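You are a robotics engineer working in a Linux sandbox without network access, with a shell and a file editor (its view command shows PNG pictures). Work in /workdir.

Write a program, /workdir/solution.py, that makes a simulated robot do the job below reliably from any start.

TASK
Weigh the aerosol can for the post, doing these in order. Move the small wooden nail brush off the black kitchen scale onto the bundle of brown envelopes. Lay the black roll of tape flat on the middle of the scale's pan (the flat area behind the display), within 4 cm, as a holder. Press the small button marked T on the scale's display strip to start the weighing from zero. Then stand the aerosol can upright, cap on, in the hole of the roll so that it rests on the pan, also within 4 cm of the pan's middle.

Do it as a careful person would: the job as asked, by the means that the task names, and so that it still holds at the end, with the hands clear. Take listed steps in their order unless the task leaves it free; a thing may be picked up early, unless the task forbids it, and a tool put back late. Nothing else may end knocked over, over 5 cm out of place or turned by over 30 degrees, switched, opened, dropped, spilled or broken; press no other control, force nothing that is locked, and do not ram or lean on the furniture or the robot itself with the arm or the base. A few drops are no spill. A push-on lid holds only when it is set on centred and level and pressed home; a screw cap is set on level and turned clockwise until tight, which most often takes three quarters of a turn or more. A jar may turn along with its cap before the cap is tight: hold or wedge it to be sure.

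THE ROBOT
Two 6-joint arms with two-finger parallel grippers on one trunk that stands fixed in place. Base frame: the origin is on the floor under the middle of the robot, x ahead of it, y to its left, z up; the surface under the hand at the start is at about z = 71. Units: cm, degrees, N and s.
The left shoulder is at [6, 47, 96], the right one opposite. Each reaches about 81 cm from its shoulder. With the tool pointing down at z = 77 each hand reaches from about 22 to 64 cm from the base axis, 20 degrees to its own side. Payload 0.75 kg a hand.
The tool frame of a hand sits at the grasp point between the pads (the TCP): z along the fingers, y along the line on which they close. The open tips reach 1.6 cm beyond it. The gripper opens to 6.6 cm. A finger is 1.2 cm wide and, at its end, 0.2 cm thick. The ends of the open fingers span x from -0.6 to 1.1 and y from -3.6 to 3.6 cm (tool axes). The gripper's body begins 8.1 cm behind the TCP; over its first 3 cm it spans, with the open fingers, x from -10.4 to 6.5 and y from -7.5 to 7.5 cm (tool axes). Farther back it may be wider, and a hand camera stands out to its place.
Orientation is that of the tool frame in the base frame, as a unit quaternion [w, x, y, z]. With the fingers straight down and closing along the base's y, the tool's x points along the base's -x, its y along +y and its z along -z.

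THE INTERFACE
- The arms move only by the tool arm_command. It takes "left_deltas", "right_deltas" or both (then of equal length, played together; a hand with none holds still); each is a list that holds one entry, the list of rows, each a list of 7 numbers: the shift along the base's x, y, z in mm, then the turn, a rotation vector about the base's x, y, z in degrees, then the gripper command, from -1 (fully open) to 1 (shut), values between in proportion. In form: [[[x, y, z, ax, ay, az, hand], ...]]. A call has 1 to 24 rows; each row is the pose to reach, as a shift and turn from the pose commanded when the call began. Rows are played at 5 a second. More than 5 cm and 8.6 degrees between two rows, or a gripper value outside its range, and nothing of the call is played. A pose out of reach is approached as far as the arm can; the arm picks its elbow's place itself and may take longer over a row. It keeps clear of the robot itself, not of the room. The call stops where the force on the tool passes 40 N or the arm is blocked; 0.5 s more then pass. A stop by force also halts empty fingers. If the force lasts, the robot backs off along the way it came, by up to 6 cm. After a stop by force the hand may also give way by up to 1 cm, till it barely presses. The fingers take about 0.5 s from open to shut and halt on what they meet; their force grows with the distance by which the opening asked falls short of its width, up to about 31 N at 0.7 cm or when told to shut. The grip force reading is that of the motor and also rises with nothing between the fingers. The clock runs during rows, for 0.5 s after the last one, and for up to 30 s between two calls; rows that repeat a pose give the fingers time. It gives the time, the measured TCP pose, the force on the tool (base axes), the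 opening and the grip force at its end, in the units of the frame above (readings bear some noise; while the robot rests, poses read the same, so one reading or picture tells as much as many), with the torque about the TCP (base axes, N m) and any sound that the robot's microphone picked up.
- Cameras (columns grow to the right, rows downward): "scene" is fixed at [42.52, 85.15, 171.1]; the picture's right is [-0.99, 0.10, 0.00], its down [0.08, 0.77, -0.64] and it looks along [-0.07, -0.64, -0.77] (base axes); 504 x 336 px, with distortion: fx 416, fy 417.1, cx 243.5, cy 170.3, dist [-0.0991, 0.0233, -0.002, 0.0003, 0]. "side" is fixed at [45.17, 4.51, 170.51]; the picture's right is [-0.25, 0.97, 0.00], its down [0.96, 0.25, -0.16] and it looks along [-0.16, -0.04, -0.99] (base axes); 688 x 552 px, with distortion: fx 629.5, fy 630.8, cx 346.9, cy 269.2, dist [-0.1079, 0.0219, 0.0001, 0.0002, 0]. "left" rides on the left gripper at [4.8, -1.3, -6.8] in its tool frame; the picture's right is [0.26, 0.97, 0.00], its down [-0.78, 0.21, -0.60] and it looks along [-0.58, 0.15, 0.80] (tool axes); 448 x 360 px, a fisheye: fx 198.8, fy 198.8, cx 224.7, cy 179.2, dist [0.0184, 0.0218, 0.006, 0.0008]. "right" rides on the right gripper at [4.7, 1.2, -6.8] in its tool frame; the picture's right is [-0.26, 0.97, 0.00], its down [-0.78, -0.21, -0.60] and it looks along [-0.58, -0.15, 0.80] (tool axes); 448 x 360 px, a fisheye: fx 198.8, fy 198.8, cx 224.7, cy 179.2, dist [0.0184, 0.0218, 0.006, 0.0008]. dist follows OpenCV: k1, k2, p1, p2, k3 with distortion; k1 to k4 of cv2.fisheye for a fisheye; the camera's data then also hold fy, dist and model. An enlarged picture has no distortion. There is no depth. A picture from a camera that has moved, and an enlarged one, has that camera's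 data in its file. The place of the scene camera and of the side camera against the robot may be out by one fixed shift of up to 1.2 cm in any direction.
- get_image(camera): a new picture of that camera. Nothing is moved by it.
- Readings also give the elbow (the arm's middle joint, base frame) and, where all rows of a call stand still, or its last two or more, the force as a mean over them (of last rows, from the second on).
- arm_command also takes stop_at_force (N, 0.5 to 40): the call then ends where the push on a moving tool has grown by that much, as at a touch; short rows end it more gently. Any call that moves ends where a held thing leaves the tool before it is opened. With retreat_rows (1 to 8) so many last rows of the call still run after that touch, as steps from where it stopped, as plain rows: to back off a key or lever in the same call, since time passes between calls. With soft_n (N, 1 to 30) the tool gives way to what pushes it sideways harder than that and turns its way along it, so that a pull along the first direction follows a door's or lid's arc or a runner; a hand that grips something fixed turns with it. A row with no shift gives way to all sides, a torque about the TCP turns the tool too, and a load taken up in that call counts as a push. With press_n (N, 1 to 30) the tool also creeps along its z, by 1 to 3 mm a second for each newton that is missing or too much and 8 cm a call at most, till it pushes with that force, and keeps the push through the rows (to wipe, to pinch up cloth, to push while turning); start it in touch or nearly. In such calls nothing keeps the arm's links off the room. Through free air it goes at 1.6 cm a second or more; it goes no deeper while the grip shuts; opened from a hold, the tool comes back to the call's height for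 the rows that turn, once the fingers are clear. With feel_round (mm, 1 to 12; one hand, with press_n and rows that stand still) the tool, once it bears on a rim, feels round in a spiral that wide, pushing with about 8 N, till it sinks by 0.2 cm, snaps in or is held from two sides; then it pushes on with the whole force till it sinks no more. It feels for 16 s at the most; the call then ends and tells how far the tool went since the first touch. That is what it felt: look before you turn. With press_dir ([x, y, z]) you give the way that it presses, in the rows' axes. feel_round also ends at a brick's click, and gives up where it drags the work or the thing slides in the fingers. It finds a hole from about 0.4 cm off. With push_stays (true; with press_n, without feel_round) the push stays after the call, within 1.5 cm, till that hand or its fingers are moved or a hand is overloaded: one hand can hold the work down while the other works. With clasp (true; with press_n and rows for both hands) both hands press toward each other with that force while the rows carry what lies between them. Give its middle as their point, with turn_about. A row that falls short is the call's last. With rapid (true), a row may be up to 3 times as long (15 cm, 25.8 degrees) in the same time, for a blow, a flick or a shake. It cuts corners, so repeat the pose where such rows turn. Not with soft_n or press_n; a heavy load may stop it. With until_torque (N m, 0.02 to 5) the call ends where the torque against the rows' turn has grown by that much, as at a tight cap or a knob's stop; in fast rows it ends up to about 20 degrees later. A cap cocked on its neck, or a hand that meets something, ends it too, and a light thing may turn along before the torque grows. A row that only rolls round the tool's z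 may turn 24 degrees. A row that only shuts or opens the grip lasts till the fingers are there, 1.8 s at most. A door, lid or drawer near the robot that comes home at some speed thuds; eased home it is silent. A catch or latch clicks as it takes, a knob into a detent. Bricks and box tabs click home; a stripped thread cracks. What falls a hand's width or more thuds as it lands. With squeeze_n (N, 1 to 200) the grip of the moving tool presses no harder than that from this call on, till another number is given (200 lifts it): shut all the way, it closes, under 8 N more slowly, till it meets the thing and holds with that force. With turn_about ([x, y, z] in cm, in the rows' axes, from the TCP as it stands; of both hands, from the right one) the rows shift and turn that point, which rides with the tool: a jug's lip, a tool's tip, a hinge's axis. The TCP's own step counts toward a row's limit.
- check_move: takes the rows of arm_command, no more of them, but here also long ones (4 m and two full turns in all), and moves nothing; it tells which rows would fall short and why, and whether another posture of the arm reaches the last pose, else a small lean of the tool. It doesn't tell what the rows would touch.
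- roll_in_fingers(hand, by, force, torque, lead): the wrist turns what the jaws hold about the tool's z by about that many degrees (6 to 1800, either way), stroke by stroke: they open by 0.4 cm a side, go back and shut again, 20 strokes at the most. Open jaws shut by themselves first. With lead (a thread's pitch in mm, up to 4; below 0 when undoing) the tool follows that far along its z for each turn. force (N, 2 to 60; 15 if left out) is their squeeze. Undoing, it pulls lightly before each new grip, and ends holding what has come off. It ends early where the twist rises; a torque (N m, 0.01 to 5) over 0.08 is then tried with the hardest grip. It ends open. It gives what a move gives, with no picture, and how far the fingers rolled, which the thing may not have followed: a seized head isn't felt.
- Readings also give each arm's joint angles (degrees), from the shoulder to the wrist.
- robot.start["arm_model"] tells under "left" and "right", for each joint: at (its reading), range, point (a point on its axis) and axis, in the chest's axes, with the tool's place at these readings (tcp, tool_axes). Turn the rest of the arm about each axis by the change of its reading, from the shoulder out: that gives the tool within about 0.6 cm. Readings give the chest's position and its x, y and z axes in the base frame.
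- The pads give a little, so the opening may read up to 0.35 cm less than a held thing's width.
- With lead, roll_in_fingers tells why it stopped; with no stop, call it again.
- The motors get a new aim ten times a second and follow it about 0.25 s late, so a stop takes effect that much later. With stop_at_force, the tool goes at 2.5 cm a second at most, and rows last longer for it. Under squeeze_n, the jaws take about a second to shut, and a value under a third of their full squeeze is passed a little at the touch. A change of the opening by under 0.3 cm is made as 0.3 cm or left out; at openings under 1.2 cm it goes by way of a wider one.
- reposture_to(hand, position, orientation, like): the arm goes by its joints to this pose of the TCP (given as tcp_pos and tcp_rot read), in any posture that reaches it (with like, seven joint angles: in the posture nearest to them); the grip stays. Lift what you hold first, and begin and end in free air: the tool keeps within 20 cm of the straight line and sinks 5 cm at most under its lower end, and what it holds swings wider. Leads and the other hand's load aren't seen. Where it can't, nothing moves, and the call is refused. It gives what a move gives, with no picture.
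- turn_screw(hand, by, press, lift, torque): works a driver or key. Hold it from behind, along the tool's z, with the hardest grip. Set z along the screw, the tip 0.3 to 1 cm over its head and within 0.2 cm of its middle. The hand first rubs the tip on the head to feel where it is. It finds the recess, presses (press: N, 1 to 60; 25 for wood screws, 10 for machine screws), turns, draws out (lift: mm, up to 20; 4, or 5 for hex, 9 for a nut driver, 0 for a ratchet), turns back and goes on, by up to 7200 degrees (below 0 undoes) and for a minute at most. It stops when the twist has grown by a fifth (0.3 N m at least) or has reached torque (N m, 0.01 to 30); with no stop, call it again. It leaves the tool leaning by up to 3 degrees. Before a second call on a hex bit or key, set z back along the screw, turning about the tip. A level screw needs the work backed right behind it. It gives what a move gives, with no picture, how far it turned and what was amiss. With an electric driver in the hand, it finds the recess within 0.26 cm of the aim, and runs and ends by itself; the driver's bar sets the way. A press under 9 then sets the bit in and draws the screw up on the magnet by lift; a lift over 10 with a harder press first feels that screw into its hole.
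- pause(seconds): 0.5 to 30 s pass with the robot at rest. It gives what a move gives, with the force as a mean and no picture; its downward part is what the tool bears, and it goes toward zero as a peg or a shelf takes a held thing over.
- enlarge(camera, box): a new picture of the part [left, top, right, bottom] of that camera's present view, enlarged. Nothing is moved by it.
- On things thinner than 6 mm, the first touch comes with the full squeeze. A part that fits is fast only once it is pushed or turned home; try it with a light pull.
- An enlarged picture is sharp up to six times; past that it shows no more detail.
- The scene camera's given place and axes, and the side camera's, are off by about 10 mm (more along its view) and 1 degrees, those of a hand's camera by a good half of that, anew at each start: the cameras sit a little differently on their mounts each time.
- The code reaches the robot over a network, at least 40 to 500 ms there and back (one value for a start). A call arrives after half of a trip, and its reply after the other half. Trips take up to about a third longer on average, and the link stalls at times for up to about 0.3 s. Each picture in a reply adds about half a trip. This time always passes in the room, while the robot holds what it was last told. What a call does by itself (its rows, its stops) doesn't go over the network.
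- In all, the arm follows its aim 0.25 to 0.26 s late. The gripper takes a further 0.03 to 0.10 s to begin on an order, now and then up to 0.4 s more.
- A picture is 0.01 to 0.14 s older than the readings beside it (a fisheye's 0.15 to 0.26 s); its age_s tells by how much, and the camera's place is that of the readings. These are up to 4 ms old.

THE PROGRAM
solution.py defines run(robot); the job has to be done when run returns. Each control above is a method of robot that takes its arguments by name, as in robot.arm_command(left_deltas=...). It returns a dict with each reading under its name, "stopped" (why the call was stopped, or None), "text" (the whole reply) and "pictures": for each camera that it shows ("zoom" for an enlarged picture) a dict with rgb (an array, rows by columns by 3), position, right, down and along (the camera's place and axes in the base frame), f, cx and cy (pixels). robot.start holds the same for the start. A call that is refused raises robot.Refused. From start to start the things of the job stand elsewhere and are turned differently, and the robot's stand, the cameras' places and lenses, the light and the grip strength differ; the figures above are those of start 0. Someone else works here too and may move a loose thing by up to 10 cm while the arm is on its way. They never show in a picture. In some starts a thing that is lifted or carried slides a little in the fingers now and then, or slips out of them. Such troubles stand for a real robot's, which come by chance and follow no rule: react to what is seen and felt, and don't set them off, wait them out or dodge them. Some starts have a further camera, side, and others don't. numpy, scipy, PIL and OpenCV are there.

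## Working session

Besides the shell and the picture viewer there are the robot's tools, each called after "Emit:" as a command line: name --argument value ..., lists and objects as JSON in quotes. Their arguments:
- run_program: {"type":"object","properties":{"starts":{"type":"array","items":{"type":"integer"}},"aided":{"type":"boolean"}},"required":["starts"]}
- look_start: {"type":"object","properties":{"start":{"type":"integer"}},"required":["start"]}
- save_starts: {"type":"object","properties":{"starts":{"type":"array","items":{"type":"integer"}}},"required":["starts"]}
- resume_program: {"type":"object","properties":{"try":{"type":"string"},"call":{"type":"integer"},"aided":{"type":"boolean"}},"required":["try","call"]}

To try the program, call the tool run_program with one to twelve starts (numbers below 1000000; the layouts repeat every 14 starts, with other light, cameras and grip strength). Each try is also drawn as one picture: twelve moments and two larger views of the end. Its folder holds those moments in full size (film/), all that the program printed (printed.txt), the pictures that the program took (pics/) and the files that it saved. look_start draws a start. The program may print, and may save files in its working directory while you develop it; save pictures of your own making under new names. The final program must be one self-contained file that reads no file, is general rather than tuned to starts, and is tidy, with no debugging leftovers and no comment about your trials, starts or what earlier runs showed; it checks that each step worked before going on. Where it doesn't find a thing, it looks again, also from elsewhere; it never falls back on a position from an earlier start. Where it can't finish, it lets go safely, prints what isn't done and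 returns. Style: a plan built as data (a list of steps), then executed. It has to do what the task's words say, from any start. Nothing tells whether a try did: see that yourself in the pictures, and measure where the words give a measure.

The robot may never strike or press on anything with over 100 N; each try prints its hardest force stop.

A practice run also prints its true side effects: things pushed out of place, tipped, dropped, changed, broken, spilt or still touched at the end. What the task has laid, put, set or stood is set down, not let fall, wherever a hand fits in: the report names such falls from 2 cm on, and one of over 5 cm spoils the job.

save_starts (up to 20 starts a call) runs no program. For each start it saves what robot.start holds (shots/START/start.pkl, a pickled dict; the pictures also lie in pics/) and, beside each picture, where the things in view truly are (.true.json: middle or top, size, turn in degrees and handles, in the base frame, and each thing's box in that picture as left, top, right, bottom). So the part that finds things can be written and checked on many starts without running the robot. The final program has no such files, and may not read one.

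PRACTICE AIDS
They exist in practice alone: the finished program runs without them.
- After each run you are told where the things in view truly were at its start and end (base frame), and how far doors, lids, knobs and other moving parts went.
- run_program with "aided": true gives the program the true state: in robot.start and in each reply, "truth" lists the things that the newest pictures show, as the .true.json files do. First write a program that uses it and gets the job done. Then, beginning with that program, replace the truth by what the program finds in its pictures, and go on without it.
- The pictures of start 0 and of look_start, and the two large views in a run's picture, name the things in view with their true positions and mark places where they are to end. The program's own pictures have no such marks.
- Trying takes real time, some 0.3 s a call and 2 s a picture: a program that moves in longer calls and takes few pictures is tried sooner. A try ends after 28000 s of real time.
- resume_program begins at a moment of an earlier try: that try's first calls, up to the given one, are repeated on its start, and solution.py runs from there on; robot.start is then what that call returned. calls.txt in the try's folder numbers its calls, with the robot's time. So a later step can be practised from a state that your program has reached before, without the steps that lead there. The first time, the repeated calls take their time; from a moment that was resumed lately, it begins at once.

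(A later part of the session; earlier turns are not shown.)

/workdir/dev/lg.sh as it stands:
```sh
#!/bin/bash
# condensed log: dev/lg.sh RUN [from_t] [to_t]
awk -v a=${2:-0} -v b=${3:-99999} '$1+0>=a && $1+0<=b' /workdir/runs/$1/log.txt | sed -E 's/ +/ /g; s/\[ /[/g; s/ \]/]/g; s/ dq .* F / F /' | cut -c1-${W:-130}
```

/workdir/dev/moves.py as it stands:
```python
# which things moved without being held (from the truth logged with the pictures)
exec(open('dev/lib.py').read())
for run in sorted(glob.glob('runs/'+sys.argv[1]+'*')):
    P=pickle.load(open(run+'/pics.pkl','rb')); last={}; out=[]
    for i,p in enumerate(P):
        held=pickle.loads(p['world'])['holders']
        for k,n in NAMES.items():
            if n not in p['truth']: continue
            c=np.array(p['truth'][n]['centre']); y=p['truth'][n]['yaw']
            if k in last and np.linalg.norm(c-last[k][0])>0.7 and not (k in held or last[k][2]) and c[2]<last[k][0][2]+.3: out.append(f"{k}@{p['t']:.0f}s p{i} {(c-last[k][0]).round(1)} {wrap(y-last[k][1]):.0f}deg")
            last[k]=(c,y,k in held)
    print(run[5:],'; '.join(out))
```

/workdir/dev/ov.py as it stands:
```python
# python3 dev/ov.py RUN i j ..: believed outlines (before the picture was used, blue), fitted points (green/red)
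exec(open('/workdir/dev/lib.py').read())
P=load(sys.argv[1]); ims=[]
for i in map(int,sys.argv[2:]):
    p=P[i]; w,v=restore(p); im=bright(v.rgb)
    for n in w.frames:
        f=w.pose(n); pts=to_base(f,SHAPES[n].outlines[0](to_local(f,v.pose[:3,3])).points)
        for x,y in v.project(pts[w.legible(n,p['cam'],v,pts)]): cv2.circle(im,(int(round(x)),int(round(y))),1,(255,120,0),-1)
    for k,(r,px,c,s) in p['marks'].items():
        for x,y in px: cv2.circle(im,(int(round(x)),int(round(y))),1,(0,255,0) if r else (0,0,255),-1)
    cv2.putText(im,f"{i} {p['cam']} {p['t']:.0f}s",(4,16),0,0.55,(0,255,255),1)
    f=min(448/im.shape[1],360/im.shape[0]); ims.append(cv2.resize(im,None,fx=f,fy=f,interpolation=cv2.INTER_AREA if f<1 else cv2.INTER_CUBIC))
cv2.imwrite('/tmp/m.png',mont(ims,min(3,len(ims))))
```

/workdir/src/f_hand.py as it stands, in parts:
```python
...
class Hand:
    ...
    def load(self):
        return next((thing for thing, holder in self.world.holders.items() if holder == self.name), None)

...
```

Emit:
run_program --starts '[15,16,17,18,19,20,21,22,23,24,25,26]' --aided true

```text
start 15: the program ran to its end; ended at 178 s after 134 calls; force stops 0; side effects: none; picture: runs/011_start15/film.png
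truly, at the start (base frame, cm): nail brush middle [37.7, 5.4, 74.5], turned -168.0 degrees; bundle of envelopes middle [40.1, 36.8, 71.7], turned 77.0 degrees; duct tape middle [28.4, -30.7, 73.4], turned 110.0 degrees; kitchen scale pan top [38.8, 0.0, 72.8], turned -90.0 degrees; kitchen scale tare button middle [28.4, -5.5, 72.9], slid to -0.0 (shut 0.0, open 0.2); air freshener can middle [47.1, -24.1, 80.7], turned -172.0 degrees; lid middle [47.1, -24.1, 90.0], turned -172.0 degrees; kitchen scale middle [37.0, 0.0, 71.9], turned -90.0 degrees
truly, at the end (base frame, cm): nail brush middle [40.0, 36.6, 74.1], turned -180.0 degrees; bundle of envelopes middle [40.2, 36.8, 71.7], turned 77.0 degrees; duct tape middle [38.5, -0.2, 75.2], turned 69.0 degrees; kitchen scale pan top [38.8, 0.0, 72.8], turned -90.0 degrees; kitchen scale tare button middle [28.4, -5.5, 72.9], slid to -0.0 (shut 0.0, open 0.2); air freshener can middle [38.4, 0.0, 82.5], turned -151.0 degrees; lid middle [38.4, 0.0, 91.8], turned -151.0 degrees
truly, parts that move: kitchen scale tare button slides from 0 (shut) to 2 (open) mm: -0 at the start, -0 to 1.6 on the way, -0 at the end; shoe box lid turns from 0 (shut) to 165 (open) degrees: -0 at the start, -0 to -0 on the way, -0 at the end; front short carton flap turns from 0 (shut) to 160 (open) degrees: -0 at the start, -0 to -0 on the way, -0 at the end; left long carton flap turns from 0 (shut) to 160 (open) degrees: 0 at the start, 0 to 0 on the way, 0 at the end; right long carton flap turns from 0 (shut) to 160 (open) degrees: 0 at the start, 0 to 0 on the way, 0 at the end
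t 176.7 cpu 23 calls 134 pics 72 troubles 0

start 16: the program ran to its end; ended at 242 s after 184 calls; force stops 1, the hardest at 40 N; side effects: polish aerosol is still touched; polish aerosol/cap is still touched; picture: runs/011_start16/film.png
truly, at the start (base frame, cm): nail brush middle [43.5, -3.1, 74.5], turned 95.0 degrees; bundle of envelopes middle [53.3, 22.5, 71.7], turned -109.0 degrees; duct tape middle [41.4, -29.4, 73.4], turned 97.0 degrees; kitchen scale pan top [48.8, 0.0, 72.8], turned -90.0 degrees; kitchen scale tare button middle [38.4, -5.5, 72.9], slid to -0.0 (shut 0.0, open 0.2); air freshener can middle [69.4, -17.2, 80.7], turned 128.0 degrees; lid middle [69.4, -17.2, 90.0], turned 128.0 degrees; kitchen scale middle [47.0, 0.0, 71.9], turned -90.0 degrees; front short carton flap middle [82.5, -27.1, 85.5], turned to -0.0 degrees (shut 0.0, open 160.0)
truly, at the end (base frame, cm): nail brush middle [53.5, 22.5, 74.1], turned 120.0 degrees; bundle of envelopes middle [53.4, 22.4, 71.7], turned -109.0 degrees; duct tape middle [42.7, 2.2, 75.2], turned 62.0 degrees; kitchen scale pan top [48.8, 0.0, 72.8], turned -90.0 degrees; kitchen scale tare button middle [38.4, -5.5, 72.9], slid to -0.0 (shut 0.0, open 0.2); air freshener can middle [31.4, -28.6, 84.5], turned 157.0 degrees; lid middle [32.6, -27.5, 93.5], turned 157.0 degrees; kitchen scale middle [47.0, 0.0, 71.9], turned -90.0 degrees
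truly, parts that move: kitchen scale tare button slides from 0 (shut) to 2 (open) mm: -0 at the start, -0 to 1.5 on the way, -0 at the end; front short carton flap turns from 0 (shut) to 160 (open) degrees: -0 at the start, -0 to -0 on the way, -0 at the end; shoe box lid turns from 0 (shut) to 165 (open) degrees: -0 at the start, -0 to -0 on the way, -0 at the end; left long carton flap turns from 0 (shut) to 160 (open) degrees: 0 at the start, 0 to 0 on the way, 0 at the end; right long carton flap turns from 0 (shut) to 160 (open) degrees: 0 at the start, 0 to 0 on the way, 0 at the end
Trouble: the place for the can has moved
Trouble: something is in the way of the can
Trouble: something is in the way of the can
Trouble: something is in the way of the can
Trouble: something is in the way of the can
Trouble: something is in the way of the can
Trouble: the right hand was stopped in row 7 (right hand): the force on the tool passed its limit at 40 N (the readings are from after the stop); the commanded pose is now the measured one
Not done: lay the roll of tape on the middle of the pan
Not done: stand the can in the roll
Not done: take the hands away and look it all over
t 241.6 cpu 28 calls 184 pics 96 troubles 7

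start 17: the program ran to its end; ended at 193 s after 141 calls; force stops 0; side effects: none; picture: runs/011_start17/film.png
truly, at the start (base frame, cm): nail brush middle [47.3, 6.7, 74.5], turned 18.0 degrees; bundle of envelopes middle [60.0, 30.1, 71.7], turned 178.0 degrees; duct tape middle [39.5, -22.8, 73.4], turned 126.0 degrees; kitchen scale pan top [48.8, 5.0, 72.8], turned -90.0 degrees; kitchen scale tare button middle [38.4, -0.5, 72.9], slid to -0.0 (shut 0.0, open 0.2); air freshener can middle [62.7, -19.8, 80.7], turned -17.0 degrees; lid middle [62.7, -19.8, 90.0], turned -17.0 degrees; kitchen scale middle [47.0, 5.0, 71.9], turned -90.0 degrees; front short carton flap middle [82.5, -22.1, 85.5], turned to -0.0 degrees (shut 0.0, open 160.0)
truly, at the end (base frame, cm): nail brush middle [60.1, 30.0, 74.1], turned 11.0 degrees; bundle of envelopes middle [60.0, 30.1, 71.7], turned 178.0 degrees; duct tape middle [49.1, 5.6, 75.2], turned 168.0 degrees; kitchen scale pan top [48.8, 5.0, 72.8], turned -90.0 degrees; kitchen scale tare button middle [38.4, -0.5, 72.9], slid to -0.0 (shut 0.0, open 0.2); air freshener can middle [48.9, 5.9, 82.5], turned 16.0 degrees; lid middle [48.9, 5.9, 91.8], turned 16.0 degrees
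truly, parts that move: kitchen scale tare button slides from 0 (shut) to 2 (open) mm: -0 at the start, -0 to 1.5 on the way, -0 at the end; front short carton flap turns from 0 (shut) to 160 (open) degrees: -0 at the start, -0 to -0 on the way, -0 at the end; shoe box lid turns from 0 (shut) to 165 (open) degrees: -0 at the start, -0 to -0 on the way, -0 at the end; right long carton flap turns from 0 (shut) to 160 (open) degrees: 0 at the start, 0 to 0 on the way, 0 at the end; left long carton flap turns from 0 (shut) to 160 (open) degrees: 0 at the start, 0 to 0 on the way, 0 at the end
t 192.1 cpu 24 calls 141 pics 73 troubles 0

start 18: the program ran to its end; ended at 264 s after 184 calls; force stops 0; side effects: none; picture: runs/011_start18/film.png
truly, at the start (base frame, cm): nail brush middle [38.8, 10.2, 74.5], turned 14.0 degrees; bundle of envelopes middle [48.3, 31.0, 71.7], turned -159.0 degrees; duct tape middle [33.6, -15.2, 73.4], turned 30.0 degrees; kitchen scale pan top [43.8, 5.0, 72.8], turned -90.0 degrees; kitchen scale tare button middle [33.4, -0.5, 72.9], slid to -0.0 (shut 0.0, open 0.2); air freshener can middle [56.4, -16.1, 80.7], turned 44.0 degrees; lid middle [56.4, -16.1, 90.0], turned 44.0 degrees; kitchen scale middle [42.0, 5.0, 71.9], turned -90.0 degrees; front short carton flap middle [77.5, -22.1, 85.5], turned to -0.0 degrees (shut 0.0, open 160.0)
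truly, at the end (base frame, cm): nail brush middle [48.7, 30.1, 74.1], turned 20.0 degrees; bundle of envelopes middle [48.8, 30.2, 71.7], turned -159.0 degrees; duct tape middle [43.7, 4.9, 75.2], turned 99.0 degrees; kitchen scale tare button middle [33.4, -0.5, 72.9], slid to -0.0 (shut 0.0, open 0.2); air freshener can middle [43.6, 5.2, 82.5], turned 67.0 degrees; lid middle [43.6, 5.2, 91.8], turned 67.0 degrees
truly, parts that move: kitchen scale tare button slides from 0 (shut) to 2 (open) mm: -0 at the start, -0 to 1.2 on the way, -0 at the end; front short carton flap turns from 0 (shut) to 160 (open) degrees: -0 at the start, -0 to -0 on the way, -0 at the end; shoe box lid turns from 0 (shut) to 165 (open) degrees: -0 at the start, -0 to -0 on the way, -0 at the end; left long carton flap turns from 0 (shut) to 160 (open) degrees: 0 at the start, 0 to 0 on the way, 0 at the end; right long carton flap turns from 0 (shut) to 160 (open) degrees: 0 at the start, 0 to 0 on the way, 0 at the end
t 262.7 cpu 36 calls 184 pics 104 troubles 0

start 19: the program ran to its end; ended at 187 s after 134 calls; force stops 0; side effects: none; picture: runs/011_start19/film.png
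truly, at the start (base frame, cm): nail brush middle [38.7, -6.6, 74.5], turned 131.0 degrees; bundle of envelopes middle [44.9, 33.4, 71.7], turned 87.0 degrees; duct tape middle [33.6, -20.9, 73.4], turned -95.0 degrees; kitchen scale pan top [43.8, -5.0, 72.8], turned -90.0 degrees; kitchen scale tare button middle [33.4, -10.5, 72.9], slid to -0.0 (shut 0.0, open 0.2); air freshener can middle [60.5, -24.8, 80.7], turned 2.0 degrees; lid middle [60.5, -24.8, 90.0], turned 2.0 degrees; kitchen scale middle [42.0, -5.0, 71.9], turned -90.0 degrees
truly, at the end (base frame, cm): nail brush middle [44.9, 33.2, 74.1], turned -142.0 degrees; bundle of envelopes middle [45.0, 33.4, 71.7], turned 86.0 degrees; duct tape middle [43.6, -4.8, 75.2], turned -126.0 degrees; kitchen scale pan top [43.8, -5.0, 72.8], turned -90.0 degrees; kitchen scale tare button middle [33.4, -10.5, 72.9], slid to -0.0 (shut 0.0, open 0.2); air freshener can middle [43.6, -4.8, 82.5], turned 37.0 degrees
truly, parts that move: kitchen scale tare button slides from 0 (shut) to 2 (open) mm: -0 at the start, -0 to 1.8 on the way, -0 at the end; front short carton flap turns from 0 (shut) to 160 (open) degrees: -0 at the start, -0 to -0 on the way, -0 at the end; left long carton flap turns from 0 (shut) to 160 (open) degrees: 0 at the start, 0 to 0 on the way, 0 at the end; right long carton flap turns from 0 (shut) to 160 (open) degrees: 0 at the start, 0 to 0 on the way, 0 at the end
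t 186.4 cpu 24 calls 134 pics 72 troubles 0

start 20: the program ran to its end; ended at 212 s after 151 calls; force stops 0; side effects: none; picture: runs/011_start20/film.png
truly, at the start (base frame, cm): nail brush middle [47.4, 9.7, 74.5], turned -7.0 degrees; bundle of envelopes middle [63.2, 28.8, 71.7], turned 59.0 degrees; duct tape middle [45.4, -16.5, 73.4], turned 50.0 degrees; kitchen scale pan top [48.8, 5.0, 72.8], turned -90.0 degrees; kitchen scale tare button middle [38.4, -0.5, 72.9], slid to -0.0 (shut 0.0, open 0.2); air freshener can middle [67.5, -17.7, 80.7], turned 9.0 degrees; kitchen scale middle [47.0, 5.0, 71.9], turned -90.0 degrees; lid middle [67.5, -17.7, 90.0], turned 9.0 degrees
truly, at the end (base frame, cm): nail brush middle [63.3, 28.8, 74.1], turned 0.0 degrees; bundle of envelopes middle [63.2, 28.8, 71.7], turned 59.0 degrees; duct tape middle [49.1, 4.9, 75.2], turned -34.0 degrees; kitchen scale tare button middle [38.4, -0.5, 72.9], slid to -0.0 (shut 0.0, open 0.2); air freshener can middle [49.3, 5.2, 82.5], turned 38.0 degrees; lid middle [49.3, 5.2, 91.8], turned 38.0 degrees
truly, parts that move: kitchen scale tare button slides from 0 (shut) to 2 (open) mm: -0 at the start, -0 to 2 on the way, -0 at the end; shoe box lid turns from 0 (shut) to 165 (open) degrees: -0 at the start, -0 to -0 on the way, -0 at the end; front short carton flap turns from 0 (shut) to 160 (open) degrees: -0 at the start, -0 to -0 on the way, -0 at the end; left long carton flap turns from 0 (shut) to 160 (open) degrees: 0 at the start, 0 to 0 on the way, 0 at the end; right long carton flap turns from 0 (shut) to 160 (open) degrees: 0 at the start, 0 to 0 on the way, 0 at the end
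Trouble: the right hand was stopped in row 9 (right hand): the held thing left the tool; the commanded pose is now the measured one
t 210.7 cpu 28 calls 151 pics 83 troubles 1

start 21: the program ran to its end; ended at 167 s after 131 calls; force stops 0; side effects: none; picture: runs/011_start21/film.png
truly, at the start (base frame, cm): nail brush middle [36.1, -2.3, 74.5], turned -77.0 degrees; bundle of envelopes middle [49.7, 18.8, 71.7], turned 23.0 degrees; duct tape middle [39.6, -25.2, 73.4], turned 40.0 degrees; kitchen scale pan top [43.8, -5.0, 72.8], turned -90.0 degrees; kitchen scale tare button middle [33.4, -10.5, 72.9], slid to -0.0 (shut 0.0, open 0.2); air freshener can middle [60.7, -25.3, 80.7], turned 71.0 degrees; lid middle [60.7, -25.3, 90.0], turned 71.0 degrees; kitchen scale middle [42.0, -5.0, 71.9], turned -90.0 degrees
truly, at the end (base frame, cm): nail brush middle [49.9, 18.8, 74.1], turned -40.0 degrees; bundle of envelopes middle [49.7, 18.8, 71.7], turned 23.0 degrees; duct tape middle [43.7, -5.0, 75.2], turned 19.0 degrees; kitchen scale pan top [43.8, -5.0, 72.8], turned -90.0 degrees; kitchen scale tare button middle [33.4, -10.5, 72.9], slid to -0.0 (shut 0.0, open 0.2); air freshener can middle [43.8, -4.8, 82.5], turned 103.0 degrees
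truly, parts that move: kitchen scale tare button slides from 0 (shut) to 2 (open) mm: -0 at the start, -0 to 1.9 on the way, -0 at the end; shoe box lid turns from 0 (shut) to 165 (open) degrees: -0 at the start, -0 to -0 on the way, -0 at the end; front short carton flap turns from 0 (shut) to 160 (open) degrees: -0 at the start, -0 to -0 on the way, -0 at the end; left long carton flap turns from 0 (shut) to 160 (open) degrees: 0 at the start, 0 to 0 on the way, 0 at the end; right long carton flap turns from 0 (shut) to 160 (open) degrees: 0 at the start, 0 to 0 on the way, 0 at the end
t 166.7 cpu 25 calls 131 pics 72 troubles 0

start 22: the program ran to its end; ended at 184 s after 141 calls; force stops 0; side effects: none; picture: runs/011_start22/film.png
truly, at the start (base frame, cm): nail brush middle [45.3, 1.2, 74.5], turned -21.0 degrees; bundle of envelopes middle [57.8, 19.1, 71.7], turned 177.0 degrees; duct tape middle [35.1, -31.2, 73.4], turned -15.0 degrees; kitchen scale pan top [43.8, 0.0, 72.8], turned -90.0 degrees; kitchen scale tare button middle [33.4, -5.5, 72.9], slid to -0.0 (shut 0.0, open 0.2); air freshener can middle [46.5, -27.5, 80.7], turned 0.0 degrees; lid middle [46.5, -27.5, 90.0], turned 0.0 degrees; kitchen scale middle [42.0, 0.0, 71.9], turned -90.0 degrees; front short carton flap middle [77.5, -27.1, 85.5], turned to -0.0 degrees (shut 0.0, open 160.0)
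truly, at the end (base frame, cm): nail brush middle [58.1, 19.0, 74.1], turned -10.0 degrees; bundle of envelopes middle [57.9, 19.0, 71.7], turned 177.0 degrees; duct tape middle [43.7, -0.1, 75.2], turned 45.0 degrees; kitchen scale pan top [43.8, 0.0, 72.8], turned -90.0 degrees; kitchen scale tare button middle [33.4, -5.5, 72.9], slid to -0.0 (shut 0.0, open 0.2); air freshener can middle [43.6, 0.0, 82.5], turned 19.0 degrees
truly, parts that move: kitchen scale tare button slides from 0 (shut) to 2 (open) mm: -0 at the start, -0 to 0.9 on the way, -0 at the end; front short carton flap turns from 0 (shut) to 160 (open) degrees: -0 at the start, -0 to -0 on the way, -0 at the end; shoe box lid turns from 0 (shut) to 165 (open) degrees: -0 at the start, -0 to -0 on the way, -0 at the end
t 183.4 cpu 30 calls 141 pics 78 troubles 0

start 23: the program ran to its end; ended at 189 s after 132 calls; force stops 0; side effects: none; picture: runs/011_start23/film.png
truly, at the start (base frame, cm): nail brush middle [49.4, 0.6, 74.5], turned 175.0 degrees; bundle of envelopes middle [41.3, 21.3, 71.7], turned -56.0 degrees; duct tape middle [32.6, -22.1, 73.4], turned -161.0 degrees; kitchen scale pan top [43.8, -5.0, 72.8], turned -90.0 degrees; kitchen scale tare button middle [33.4, -10.5, 72.9], slid to -0.0 (shut 0.0, open 0.2); air freshener can middle [47.1, -31.0, 80.7], turned 138.0 degrees; lid middle [47.1, -31.0, 90.0], turned 138.0 degrees; kitchen scale middle [42.0, -5.0, 71.9], turned -90.0 degrees; front short carton flap middle [77.5, -32.1, 85.5], turned to -0.0 degrees (shut 0.0, open 160.0)
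truly, at the end (base frame, cm): nail brush middle [41.4, 21.3, 74.1], turned -101.0 degrees; bundle of envelopes middle [41.3, 21.3, 71.7], turned -56.0 degrees; duct tape middle [43.5, -4.6, 75.2], turned 156.0 degrees; kitchen scale tare button middle [33.1, -8.5, 72.9], slid to -0.0 (shut 0.0, open 0.2); air freshener can middle [43.4, -4.3, 82.5], turned 171.0 degrees
truly, parts that move: kitchen scale tare button slides from 0 (shut) to 2 (open) mm: -0 at the start, -0 to 2 on the way, -0 at the end; front short carton flap turns from 0 (shut) to 160 (open) degrees: -0 at the start, -0 to -0 on the way, -0 at the end; shoe box lid turns from 0 (shut) to 165 (open) degrees: -0 at the start, -0 to -0 on the way, -0 at the end
t 187.9 cpu 25 calls 132 pics 72 troubles 0

start 24: the program ran to its end; ended at 179 s after 135 calls; force stops 0; side effects: none; picture: runs/011_start24/film.png
truly, at the start (base frame, cm): nail brush middle [49.1, 9.3, 74.5], turned 46.0 degrees; bundle of envelopes middle [48.0, 30.0, 71.7], turned -166.0 degrees; duct tape middle [33.7, -21.2, 73.4], turned 57.0 degrees; kitchen scale pan top [43.8, 5.0, 72.8], turned -90.0 degrees; kitchen scale tare button middle [33.4, -0.5, 72.9], slid to -0.0 (shut 0.0, open 0.2); air freshener can middle [58.2, -3.6, 80.7], turned -173.0 degrees; lid middle [58.2, -3.6, 90.0], turned -173.0 degrees; kitchen scale middle [42.0, 5.0, 71.9], turned -90.0 degrees
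truly, at the end (base frame, cm): nail brush middle [48.4, 29.9, 74.1], turned 20.0 degrees; bundle of envelopes middle [48.0, 30.0, 71.7], turned -166.0 degrees; duct tape middle [43.2, 4.7, 75.2], turned 2.0 degrees; kitchen scale pan top [43.8, 5.0, 72.8], turned -90.0 degrees; kitchen scale tare button middle [33.4, -0.5, 72.9], slid to -0.0 (shut 0.0, open 0.2); air freshener can middle [42.9, 5.0, 82.5], turned -155.0 degrees; lid middle [42.9, 5.0, 91.8], turned -155.0 degrees
truly, parts that move: kitchen scale tare button slides from 0 (shut) to 2 (open) mm: -0 at the start, -0 to 2 on the way, -0 at the end; front short carton flap turns from 0 (shut) to 160 (open) degrees: -0 at the start, -0 to -0 on the way, -0 at the end; shoe box lid turns from 0 (shut) to 165 (open) degrees: -0 at the start, -0 to -0 on the way, -0 at the end; left long carton flap turns from 0 (shut) to 160 (open) degrees: 0 at the start, 0 to 0 on the way, 0 at the end; right long carton flap turns from 0 (shut) to 160 (open) degrees: 0 at the start, 0 to 0 on the way, 0 at the end
t 178.1 cpu 24 calls 135 pics 72 troubles 0

start 25: the program ran to its end; ended at 305 s after 202 calls; force stops 0; side effects: none; picture: runs/011_start25/film.png
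truly, at the start (base frame, cm): nail brush middle [46.9, 0.3, 74.5], turned 8.0 degrees; bundle of envelopes middle [48.4, 32.6, 71.7], turned -124.0 degrees; duct tape middle [40.4, -29.3, 73.4], turned -27.0 degrees; kitchen scale pan top [48.8, -5.0, 72.8], turned -90.0 degrees; kitchen scale tare button middle [38.4, -10.5, 72.9], slid to -0.0 (shut 0.0, open 0.2); air freshener can middle [55.4, -22.4, 80.7], turned -36.0 degrees; lid middle [55.4, -22.4, 90.0], turned -36.0 degrees; kitchen scale middle [47.0, -5.0, 71.9], turned -90.0 degrees
truly, at the end (base frame, cm): nail brush middle [48.3, 32.8, 74.1], turned 100.0 degrees; bundle of envelopes middle [48.5, 32.6, 71.7], turned -124.0 degrees; duct tape middle [48.9, -5.2, 75.2], turned -52.0 degrees; kitchen scale pan top [48.8, -5.0, 72.8], turned -90.0 degrees; kitchen scale tare button middle [38.4, -10.5, 72.9], slid to -0.0 (shut 0.0, open 0.2); air freshener can middle [48.8, -5.1, 82.5], turned -18.0 degrees
truly, parts that move: kitchen scale tare button slides from 0 (shut) to 2 (open) mm: -0 at the start, -0 to 1 on the way, -0 at the end; front short carton flap turns from 0 (shut) to 160 (open) degrees: -0 at the start, -0 to -0 on the way, -0 at the end; left long carton flap turns from 0 (shut) to 160 (open) degrees: 0 at the start, 0 to 0 on the way, 0 at the end
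Trouble: the left hand was stopped in row 8 (left hand): the held thing left the tool; the commanded pose is now the measured one
t 303.5 cpu 39 calls 202 pics 110 troubles 1

start 26: the program ran to its end; ended at 521 s after 400 calls; force stops 0; side effects: none; picture: runs/011_start26/film.png
truly, at the start (base frame, cm): nail brush middle [36.0, 1.8, 74.5], turned 129.0 degrees; bundle of envelopes middle [46.3, 32.3, 71.7], turned 163.0 degrees; duct tape middle [31.4, -25.3, 73.4], turned -47.0 degrees; kitchen scale pan top [38.8, 5.0, 72.8], turned -90.0 degrees; kitchen scale tare button middle [28.4, -0.5, 72.9], slid to -0.0 (shut 0.0, open 0.2); air freshener can middle [58.2, -8.6, 80.7], turned -10.0 degrees; lid middle [58.2, -8.6, 90.0], turned -10.0 degrees; kitchen scale middle [37.0, 5.0, 71.9], turned -90.0 degrees; front short carton flap middle [72.5, -22.1, 85.5], turned to -0.0 degrees (shut 0.0, open 160.0)
truly, at the end (base frame, cm): nail brush middle [46.5, 32.0, 74.1], turned 162.0 degrees; bundle of envelopes middle [46.4, 32.1, 71.7], turned 163.0 degrees; duct tape middle [38.0, 5.0, 75.2], turned -93.0 degrees; kitchen scale pan top [38.8, 5.0, 72.8], turned -90.0 degrees; kitchen scale tare button middle [28.4, -0.5, 72.9], slid to -0.0 (shut 0.0, open 0.2); air freshener can middle [37.9, 5.2, 82.5], turned 17.0 degrees; lid middle [37.9, 5.2, 91.8], turned 17.0 degrees
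truly, parts that move: kitchen scale tare button slides from 0 (shut) to 2 (open) mm: -0 at the start, -0 to 1.3 on the way, -0 at the end; front short carton flap turns from 0 (shut) to 160 (open) degrees: -0 at the start, -0 to -0 on the way, -0 at the end; shoe box lid turns from 0 (shut) to 165 (open) degrees: -0 at the start, -0 to -0 on the way, -0 at the end; right long carton flap turns from 0 (shut) to 160 (open) degrees: 0 at the start, 0 to 0 on the way, 0 at the end; left long carton flap turns from 0 (shut) to 160 (open) degrees: 0 at the start, 0 to 0 on the way, 0 at the end
Not done: move the nail brush onto the envelopes
t 518.3 cpu 74 calls 400 pics 221 troubles 0
```

```bash
cd /workdir && python3 dev/moves.py 011; grep -n 'TROUBLE\|====\|STOP' runs/011_start16/log.txt | cut -c1-140 | head -20
```

```text
011_start15 
011_start16 tape@147s p56 [-5.8  2.5  0. ] 3deg
011_start17 
011_start18 bundle@138s p54 [ 0.5 -0.8  0. ] 0deg
011_start19 
011_start20 
011_start21 
011_start22 tape@65s p26 [1.2 5.9 0. ] -1deg; tape@65s p27 [0.6 2.5 0. ] 1deg
011_start23 scale@86s p33 [0.2 1.1 0. ] -6deg
011_start24 
011_start25 
011_start26 
1:   0.0 ==== prepare
37:  18.9 ==== move brush
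104:  53.0 ==== move tape
171:  87.7 ==== tare
213: 110.9 ==== move can
287: 147.0 TROUBLE the place for the can has moved
290: 153.4 ==== move tape
311: 165.8 TROUBLE something is in the way of the can
314: 170.6 ==== move tape
334: 180.0 TROUBLE something is in the way of the can
337: 184.8 ==== move tape
357: 194.4 TROUBLE something is in the way of the can
360: 199.0 ==== move tape
378: 209.1 TROUBLE something is in the way of the can
381: 213.7 ==== move tape
399: 223.3 TROUBLE something is in the way of the can
402: 227.9 ==== withdraw
417: 237.0 #182 STOP stopped in row 7 (right hand): the force on the tool passed its limit at 40 N (the readings are from after the stop); t
418: 237.0 TROUBLE the right hand was stopped in row 7 (right hand): the force on the tool passed its limit at 40 N (the readings are from a
```

View /workdir/runs/011_start16/film.png

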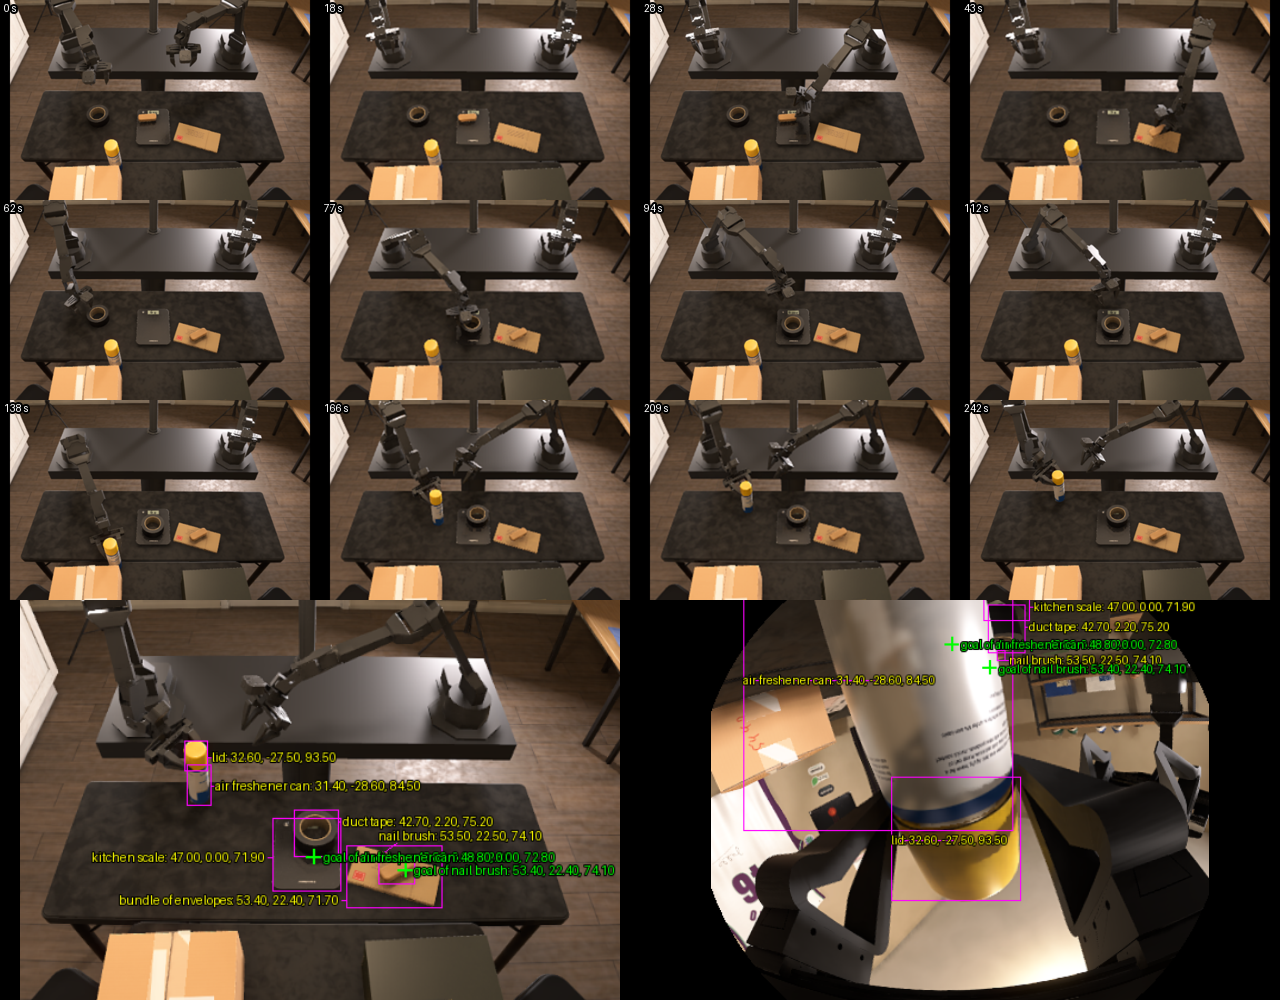

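```bash
cd /workdir && W=150 dev/lg.sh 011_start16 131 181 | grep -v 'bundle\|brush\|scale'
```

```text
 133.0 #98 right at [69.74 -16.43 82.14] miss [0.03 -0.03 -0.27] F [-20.1, -10.1, 6.5] op 6.57
 133.0 p52 right can True 0.72/0.87 [69.74 -16.39 70.9] err [0.29 0.77 -0.05] tilt 0/0
 133.0 put can [69.74 -16.39 70.9] right
 135.0 #100 right grip 0 5.52 33.3
 137.2 #101 right at [69.78 -16.53 83.67] miss [-0.01 -0.1 -1.1] F [20.5, 9.0, -16.9] op 5.52
 137.2 p53 right can True 0.70/0.84 [69.71 -16.48 72.32] err [0.29 0.86 -0.13] tilt 0/0
 137.2 == survey
 137.2 p54 scene can True 1.00/0.87 [69.71 -16.5 72.32] err [0.32 0.8 -0.13] tilt 1/0
 137.2 p54 scene tape True 0.77/1.00 [48.84 0.34 72.81] err [0.26 0.65 0.01] tilt 0/0
 137.2 p55 side can True 1.13/0.92 [69.69 -16.55 72.33] err [0.31 0.79 -0.12] tilt 0/0
 137.2 p55 side tape True 1.16/1.00 [48.84 0.35 72.8] err [0.25 0.65 0.] tilt 0/0
 137.2 == set_down right
 142.9 #105 right at [49.42 0.63 92.13] miss [0.53 0.14 0.61] F [14.5, 14.6, -13.4] op 5.61
 142.9 == view_from left
 147.0 #106 left at [36.36 8.93 94.3] miss [0.09 -0.02 -1.09] F [-0.7, 1.9, 6.5] op 6.6
 147.0 p56 right can False 0.36/0.80 [49.34 0.48 80.82] err [-0.68 0.49 5.27] tilt 0/7
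 147.0 p57 scene can False 0.35/0.93 [49.34 0.48 80.82] err [-0.67 0.49 5.27] tilt 0/7
 147.0 put tape [43.23 2.95 72.8] 
 147.0 p57 scene tape True 1.02/0.45 [43.18 2.93 72.8] err [0.38 0.73 0.] tilt 0/0
 147.0 p58 side can False 0.21/0.88 [49.33 0.48 80.82] err [-0.68 0.48 5.27] tilt 0/7
 147.0 p58 side tape True 1.37/0.92 [43.04 2.93 72.77] err [0.24 0.73 -0.03] tilt 0/0
 147.0 p59 left can False 0.13/0.91 [49.32 0.49 80.83] err [-0.7 0.5 5.28] tilt 0/7
 147.0 p59 left tape True 0.96/0.97 [42.99 2.9 72.78] err [0.19 0.69 -0.02] tilt 0/0
 147.0 TROUBLE the place for the can has moved
 147.0 == recover
 153.4 #112 right at [49.21 0.6 92.29] miss [-0. -0.01 -0.02] F [4.8, 2.4, -11.5] op 5.61
 153.4 ==== move tape
 153.4 == put_aside right
 153.4 == set_down right
 156.7 #113 right at [42.06 -17.8 90.94] miss [0.01 0.13 1.2] F [9.6, 10.3, -12.9] op 5.61
 156.7 == view_from left
 159.2 #114 left at [32.33 -6.33 93.19] miss [0.28 0.16 -0.48] F [-5.2, 17.9, -0.1] op 6.6
 159.2 p60 right can False 0.29/0.83 [42.06 -17.86 79.54] err [-0.57 0.45 5.28] tilt 1/7
 159.2 p61 scene can False 0.33/0.90 [42.06 -17.86 79.53] err [-0.57 0.45 5.28] tilt 1/7
 159.2 p61 scene tape True 1.17/0.96 [42.98 2.88 72.78] err [0.28 0.68 -0.02] tilt 0/0
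 159.2 p62 side can False 0.26/0.89 [42.06 -17.86 79.54] err [-0.58 0.45 5.29] tilt 1/7
 159.2 p63 left can False 0.30/0.94 [42.05 -17.86 79.54] err [-0.58 0.45 5.29] tilt 1/7
 159.2 p63 left tape True 0.80/0.57 [42.96 2.88 72.78] err [0.26 0.67 -0.02] tilt 0/0
 162.9 #119 right at [41.94 -17.88 88.65] miss [-0.11 0.05 0.4] F [-5.4, -5.3, 5.7] op 5.61
 162.9 p64 right can False 0.28/0.84 [41.97 -17.92 77.3] err [-0.6 0.46 5.35] tilt 0/7
 162.9 p65 left can False 0.24/0.94 [41.97 -17.92 77.3] err [-0.6 0.46 5.35] tilt 0/7
 162.9 p65 left tape True 0.81/0.56 [42.95 2.87 72.78] err [0.25 0.67 -0.02] tilt 0/0
 165.8 #122 right at [42.68 -17.75 87.86] miss [0.63 0.19 2.31] F [-5.1, -4.1, 22.4] op 5.61
 165.8 TROUBLE something is in the way of the can
 165.8 == recover
 170.6 #124 right at [42.05 -18.09 88.92] miss [-0.67 -0.38 -2.57] F [7.1, 6.4, -16.3] op 5.58
 170.6 ==== move tape
 170.6 == put_aside right
 170.6 == set_down right
 172.5 #125 right at [40.01 -19.95 89.68] miss [-0.04 -0.01 -0.07] F [10.6, 7.3, -14.4] op 5.58
 172.5 == view_from left
 174.2 #126 left at [29.99 -8.39 93.39] miss [-0.07 0.07 -0.23] F [-3.9, 18.4, -0.1] op 6.6
 174.2 p66 right can False 0.37/0.83 [39.95 -20.02 78.4] err [-0.03 0.39 5.55] tilt 0/2
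 174.2 p67 scene can False 0.25/0.87 [39.95 -20.02 78.4] err [-0.03 0.39 5.55] tilt 0/2
 174.2 p67 scene tape True 1.06/0.74 [42.95 2.87 72.78] err [0.25 0.67 -0.02] tilt 0/0
 174.2 p68 side can False 0.20/0.85 [39.95 -20.02 78.41] err [-0.03 0.39 5.56] tilt 0/2
 174.2 p69 left can False 0.26/0.94 [39.96 -20.02 78.41] err [-0.03 0.39 5.56] tilt 0/2
 174.2 p69 left tape True 0.77/0.50 [42.95 2.87 72.78] err [0.25 0.67 -0.02] tilt 0/0
 177.4 #131 right at [39.96 -19.93 88.43] miss [-0.09 -0. 0.18] F [-8.8, -4.9, 7.2] op 5.58
 177.4 p70 right can False 0.38/0.79 [39.92 -20.04 77.08] err [-0.09 0.39 5.63] tilt 0/2
 177.4 p71 left can False 0.32/0.94 [39.92 -20.04 77.08] err [-0.09 0.39 5.63] tilt 0/2
 177.4 p71 left tape True 0.82/0.50 [42.95 2.87 72.78] err [0.25 0.67 -0.02] tilt 0/0
 180.0 #134 right at [40.81 -19.58 88.08] miss [0.76 0.35 2.53] F [-8.4, -5.9, 26.0] op 5.58
 180.0 TROUBLE something is in the way of the can
 180.0 == recover
```

```bash
cd /workdir && for r in 20 25; do t=$(grep TROUBLE runs/011_start$r/log.txt | head -1 | awk '{print $1}'); echo "--- $r $t"; W=140 dev/lg.sh 011_start$r $(python3 -c "print($t-8,$t+22)") | grep -v 'bundle\|scale'; done
```

```text
--- 20 83.3
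 76.2 #56 right grip 0 2.07 32.6
 78.3 #57 right at [49.76 -17.87 76.48] miss [0.18 -0.09 -0.24] F [14.3, 7.2, -12.9] op 2.07
 78.3 p30 right can True 1.04/0.20 [66.96 -17.83 71.] err [-0.53 -0.15 0.05] tilt 0/0
 78.3 p30 right tape True 1.09/0.52 [45.02 -16.75 73.27] err [-0.61 -0.07 0.07] tilt 1/1
 78.3 == survey
 78.3 p31 scene can True 1.12/0.95 [66.96 -17.83 71.] err [-0.53 -0.15 0.05] tilt 0/0
 78.3 p31 scene tape True 0.65/0.44 [45.11 -16.76 73.22] err [-0.5 -0.09 0.02] tilt 1/1
 78.3 p31 scene brush True 0.74/1.00 [63.05 28.76 72.4] err [-0.25 -0.04 0.] tilt 0/0
 78.3 p32 side can True 1.03/1.00 [66.96 -17.85 70.99] err [-0.53 -0.17 0.04] tilt 0/0
 78.3 p32 side tape True 0.80/0.55 [45.1 -16.74 73.2] err [-0.5 -0.06 0.] tilt 1/1
 78.3 p32 side brush True 0.77/1.00 [63.08 28.77 72.41] err [-0.23 -0.03 0.01] tilt 0/0
 78.3 == set_down right
 83.3 #61 STOP stopped in row 9 (right hand): the held thing left the tool; the commanded pose is now the measured one
 83.3 TROUBLE the right hand was stopped in row 9 (right hand): the held thing left the tool; the commanded pose is now the measured one
 83.3 == recover
 86.0 == release right
 86.0 put tape [46.84 -6.36 75.9] 
 87.5 #63 right grip 6.6 6.58 0.0
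 90.1 #64 right at [49.78 -10.89 85.67] miss [0.18 0.13 -0.18] F [15.3, 11.8, -5.0] op 6.58
 90.1 == find tape
 90.1 put tape [47.44 -13.06 71.] 
 90.1 p33 scene tape True 0.97/0.78 [46.2 -12.43 71.] err [-0.4 -0.23 0.] tilt 0/0
 90.1 ==== move tape
 90.1 == pick tape
 90.1 == close_in tape
 90.1 == survey
 90.1 p34 scene can True 1.13/0.95 [66.98 -17.85 71.] err [-0.51 -0.17 0.05] tilt 0/0
 90.1 p34 scene tape True 0.97/0.79 [46.22 -12.44 71.01] err [-0.37 -0.24 0.01] tilt 0/0
 90.1 put brush [62.58 29.36 72.4] 
 90.1 p34 scene brush True 0.80/1.00 [63.07 28.76 72.41] err [-0.23 -0.04 0.01] tilt 0/0
 90.1 p35 side can True 1.03/1.00 [66.99 -17.86 71.] err [-0.5 -0.17 0.05] tilt 0/0
 90.1 p35 side brush True 0.81/1.00 [63.08 28.77 72.41] err [-0.22 -0.03 0.01] tilt 0/0
 90.1 #67 right grip 6.6 6.58 None
 94.9 #68 right at [49.35 -17.29 80.63] miss [-0.4 -0.09 -0.16] F [8.9, 4.9, 1.2] op 6.58
 94.9 p36 scene can True 1.12/0.95 [66.99 -17.86 71.] err [-0.5 -0.18 0.05] tilt 0/0
 94.9 p36 scene tape True 0.76/0.70 [46.23 -12.42 71.02] err [-0.36 -0.22 0.02] tilt 0/0
 94.9 p36 scene brush True 0.78/1.00 [63.11 28.78 72.4] err [-0.2 -0.02 0.] tilt 0/0
 94.9 p37 side can True 1.03/1.00 [67.01 -17.86 71.] err [-0.49 -0.17 0.05] tilt 0/0
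 94.9 p37 side tape True 1.07/0.80 [46.21 -12.4 71.02] err [-0.38 -0.21 0.02] tilt 0/0
 94.9 p37 side brush True 0.76/1.00 [63.12 28.78 72.4] err [-0.19 -0.01 0.] tilt 0/0
 94.9 p38 right can True 1.10/0.23 [67.04 -17.84 71.] err [-0.46 -0.16 0.05] tilt 0/0
 94.9 p38 right tape True 1.35/0.88 [46.21 -12.39 71.01] err [-0.39 -0.2 0.01] tilt 0/0
 98.8 #72 right at [50.24 -15.66 77.79] miss [-0.03 -0.18 0.06] F [-12.9, -6.5, 6.3] op 6.58
 98.8 p39 right can True 1.17/0.20 [67.09 -17.86 71.] err [-0.42 -0.17 0.05] tilt 0/0
 98.8 p39 right tape True 1.54/0.50 [46.2 -12.39 71.] err [-0.39 -0.19 0.] tilt 0/0
 101.3 #74 right at [50.77 -13.64 74.19] miss [-0.08 -0.07 -0.08] F [-12.1, -8.2, 6.9] op 6.58
 101.3 p40 right can None 1.36/0.08 [67.1 -17.87 71.] err [-0.41 -0.18 0.05] tilt 0/0
 101.3 put tape [46.2 -12.39 71.] right
 103.1 #76 right grip 0 1.88 33.5
--- 25 51.5
 44.6 #31 left at [46.76 0.57 75.52] miss [-0.08 0.23 0.1] F [-12.5, 20.7, 6.2] op 6.6
 46.4 #32 left at [46.93 0.15 75.59] miss [0.1 -0.22 0.15] F [-1.0, -1.0, 4.0] op 6.6
 46.4 p16 left can None 1.21/0.10 [55.3 -22.33 70.95] err [-0.1 0.03 -0.] tilt 0/0
 46.4 p16 left brush True 1.06/1.00 [46.86 0.32 72.83] err [-0.04 0.02 0.03] tilt 0/0
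 46.4 put brush [46.86 0.32 72.83] left
 49.0 #34 left grip 0 3.5 31.8
 51.5 #35 STOP stopped in row 8 (left hand): the held thing left the tool; the commanded pose is now the measured one
 51.5 TROUBLE the left hand was stopped in row 8 (left hand): the held thing left the tool; the commanded pose is now the measured one
 51.5 == recover
 54.3 == release left
 54.3 put brush [46.96 0.34 72.8] 
 55.9 #37 left grip 6.6 6.6 0.1
 58.7 #38 left at [42.33 -0.63 83.71] miss [0.04 -0.18 -0.28] F [10.9, -21.1, -7.2] op 6.6
 58.7 == find brush
 58.7 p17 scene brush True 0.92/1.00 [47.1 0.2 72.79] err [-0.11 0.1 -0.01] tilt 0/0
 58.7 ==== move brush
 58.7 == pick brush
 58.7 == close_in brush
 58.7 == survey
 58.7 p18 scene can True 0.93/1.00 [55.27 -22.34 70.95] err [-0.13 0.02 -0.] tilt 0/0
 58.7 p18 scene tape True 0.91/1.00 [40.34 -29.19 71.03] err [-0.05 0.1 0.03] tilt 0/0
 58.7 p18 scene brush True 0.92/1.00 [47.1 0.21 72.78] err [-0.1 0.11 -0.02] tilt 0/0
 58.7 p19 side can True 0.87/1.00 [55.27 -22.34 70.94] err [-0.13 0.02 -0.01] tilt 0/0
 58.7 p19 side tape True 1.09/1.00 [40.33 -29.2 71.04] err [-0.06 0.1 0.04] tilt 0/0
 58.7 p19 side brush True 1.10/1.00 [47.1 0.19 72.78] err [-0.1 0.09 -0.02] tilt 0/0
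 58.7 #41 left grip 6.6 6.6 None
 63.2 #42 left at [42.16 -0.13 80.86] miss [-0.16 0.34 -0.26] F [1.9, -5.4, 4.8] op 6.6
 63.2 p20 scene can True 0.92/1.00 [55.28 -22.34 70.94] err [-0.13 0.02 -0.01] tilt 0/0
 63.2 p20 scene tape True 0.90/1.00 [40.34 -29.2 71.04] err [-0.05 0.1 0.04] tilt 0/0
 63.2 p20 scene brush True 0.83/1.00 [47.1 0.2 72.77] err [-0.1 0.1 -0.03] tilt 0/0
 63.2 p21 side can True 0.85/1.00 [55.27 -22.34 70.94] err [-0.13 0.01 -0.01] tilt 0/0
 63.2 p21 side tape True 1.09/1.00 [40.32 -29.21 71.04] err [-0.07 0.09 0.04] tilt 0/0
 63.2 p21 side brush True 1.09/1.00 [47.1 0.19 72.77] err [-0.1 0.09 -0.03] tilt 0/0
 63.2 p22 left can True 1.17/0.19 [55.28 -22.36 70.93] err [-0.12 -0. -0.02] tilt 0/0
 63.2 p22 left brush True 1.08/1.00 [47.1 0.16 72.79] err [-0.1 0.06 -0.01] tilt 0/0
 67.7 #46 left at [44.41 -0.05 78.31] miss [-0.13 0.15 -0.15] F [-11.1, 19.6, 5.0] op 6.6
 67.7 p23 left can None 1.32/0.11 [55.28 -22.35 70.93] err [-0.12 -0. -0.02] tilt 0/0
 67.7 p23 left brush True 1.06/1.00 [47.1 0.16 72.79] err [-0.1 0.06 -0.01] tilt 0/0
 70.5 #48 left at [47.01 0.26 75.18] miss [-0.09 0.09 -0.21] F [-12.6, 20.4, 7.5] op 6.6
 70.5 p24 left can None 1.32/0.09 [55.28 -22.35 70.93] err [-0.13 0. -0.02] tilt 0/0
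 70.5 p24 left brush True 1.04/1.00 [47.1 0.16 72.81] err [-0.1 0.06 0.01] tilt 0/0
 70.5 put brush [47.1 0.16 72.81] left
 72.6 #50 left grip 0 3.5 31.9
```

```bash
cd /workdir && python3 - <<'EOF'
import pickle
for r,ids,h in (('011_start20',(57,61,62),'right'),('011_start25',(34,35,36),'left'),('011_start16',(100,101,105,106),'right')):
    C=pickle.load(open(f'runs/{r}/calls.pkl','rb'))
    for i in ids:
        n,kw,rep=C[i-1]
        rows=kw.get(h+'_deltas',[[]])[0]
        print(r,i,n,len(rows),rep['t'],rep[h+'_tcp_pos'],rep[h+'_opening'],rep[h+'_finger_force'],rep.get('heard'),[ (t['name'],t['centre'],t['tilt']) for t in rep.get('truth',[]) if t['name'] in ('duct tape','air freshener can')][:2] )
C=pickle.load(open(f'runs/011_start16/calls.pkl','rb'))
import numpy as np
np.set_printoptions(precision=0,suppress=True)
print(np.array(C[104][1]['right_deltas'][0])[:,:6])
print(C[104][2]['text'][:900])
EOF
python3 dev/ov.py 011_start16 53 54 55 56 57 59
```

```text
011_start20 57 arm_command 7 78.3 [50.16, -17.75, 77.0] 2.07 32.6 None [('duct tape', [45.6, -16.7, 75.6], 1), ('air freshener can', [67.5, -17.7, 80.7], 0)]
011_start20 61 arm_command 18 83.3 [51.47, -8.13, 79.64] 0.0 26.1 None [('duct tape', [46.6, -12.2, 73.4], 0), ('air freshener can', [67.5, -17.7, 80.7], 0)]
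011_start20 62 pause 0 86.0 [51.49, -8.12, 79.66] 0.0 25.9 None [('duct tape', [46.6, -12.2, 73.4], 0), ('air freshener can', [67.5, -17.7, 80.7], 0)]
011_start25 34 arm_command 2 49.0 [46.7, 0.04, 75.86] 3.5 31.8 None [('duct tape', [40.4, -29.3, 73.4], 0), ('air freshener can', [55.4, -22.4, 80.7], 0)]
011_start25 35 arm_command 8 51.5 [46.81, 0.07, 78.5] 0.0 24.8 None [('duct tape', [40.4, -29.3, 73.4], 0), ('air freshener can', [55.4, -22.4, 80.7], 0)]
011_start25 36 pause 0 54.3 [46.82, 0.05, 78.54] 0.0 24.9 None [('duct tape', [40.4, -29.3, 73.4], 0), ('air freshener can', [55.4, -22.4, 80.7], 0)]
011_start16 100 arm_command 2 135.0 [69.62, -16.28, 81.39] 5.52 33.3 None [('duct tape', [48.6, -0.3, 75.2], 0), ('air freshener can', [69.4, -17.2, 80.8], 0)]
011_start16 101 arm_command 8 137.2 [69.64, -16.52, 82.75] 5.52 32.7 None [('duct tape', [48.6, -0.3, 75.2], 0), ('air freshener can', [69.4, -17.4, 82.2], 0)]
011_start16 105 arm_command 17 142.9 [49.31, 0.4, 91.23] 5.61 33.3 None [('duct tape', [42.9, 2.2, 75.2], 0), ('air freshener can', [50.1, 0.0, 85.2], 7)]
011_start16 106 arm_command 0 147.0 [49.22, 0.38, 91.31] 5.61 32.8 None [('duct tape', [42.8, 2.2, 75.2], 0), ('air freshener can', [50.0, 0.0, 85.3], 7)]
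[[   0.   -0.    9.   -0.   -0.   -0.]
 [  -2.    2.   31.    0.   -0.    0.]
 [ -16.   20.   35.   -0.   -0.    2.]
 [ -31.   37.   39.   -0.   -0.    4.]
 [ -46.   53.   42.   -0.   -0.    6.]
 [ -63.   69.   46.   -0.   -0.    8.]
 [ -80.   85.   50.   -0.   -0.   10.]
 [ -97.   99.   54.   -0.   -0.   13.]
 [-116.  113.   58.   -0.   -0.   15.]
 [-134.  126.   62.   -0.   -0.   17.]
 [-154.  138.   66.   -0.   -0.   19.]
 [-173.  150.   70.   -0.   -0.   21.]
 [-194.  160.   73.   -1.   -0.   23.]
 [-204.  165.   75.   -1.   -0.   24.]
 [-209.  167.   76.   -1.   -0.   25.]
 [-211.  168.   76.   -1.   -0.   25.]
 [-211.  168.   76.   -1.   -0.   25.]]
t: 142.9
left_tcp_pos: [26.8, 40.3, 105.53]
left_tcp_rot: [0.138, 0.14, 0.979, -0.05]
left_contact_force: [0.6, -0.5, -0.1]
left_torque: [0.01, -0.05, -0.03]
left_opening: 6.6
left_finger_force: 0.1
left_joint angles: [14.2, -38.0, 0.0, 125.4, 4.1, 76.3, -2.6]
left_elbow: [-7.29, 50.4, 123.31]
right_tcp_pos: [49.31, 0.4, 91.23]
right_tcp_rot: [0.527, -0.335, 0.747, 0.228]
right_contact_force: [14.5, 14.6, -13.4]
right_torque: [0.16, -0.2, -0.03]
right_opening: 5.61
right_finger_force: 33.3
right_joint angles: [47.6, 35.3, 0.0, 93.9, 0.1, -19.2, -0.9]
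right_elbow: [21.0, -30.59, 117.0]
right joints allow a turn about the tool's z of: [170.0, -170.0]
chest position: [-0.0, -0.0, 96.01]
chest axes: [[1.0, 0.0, -0.0001], [0.0, 1.0, 0.0], [0.0001, 0.0, 1.0]]
```

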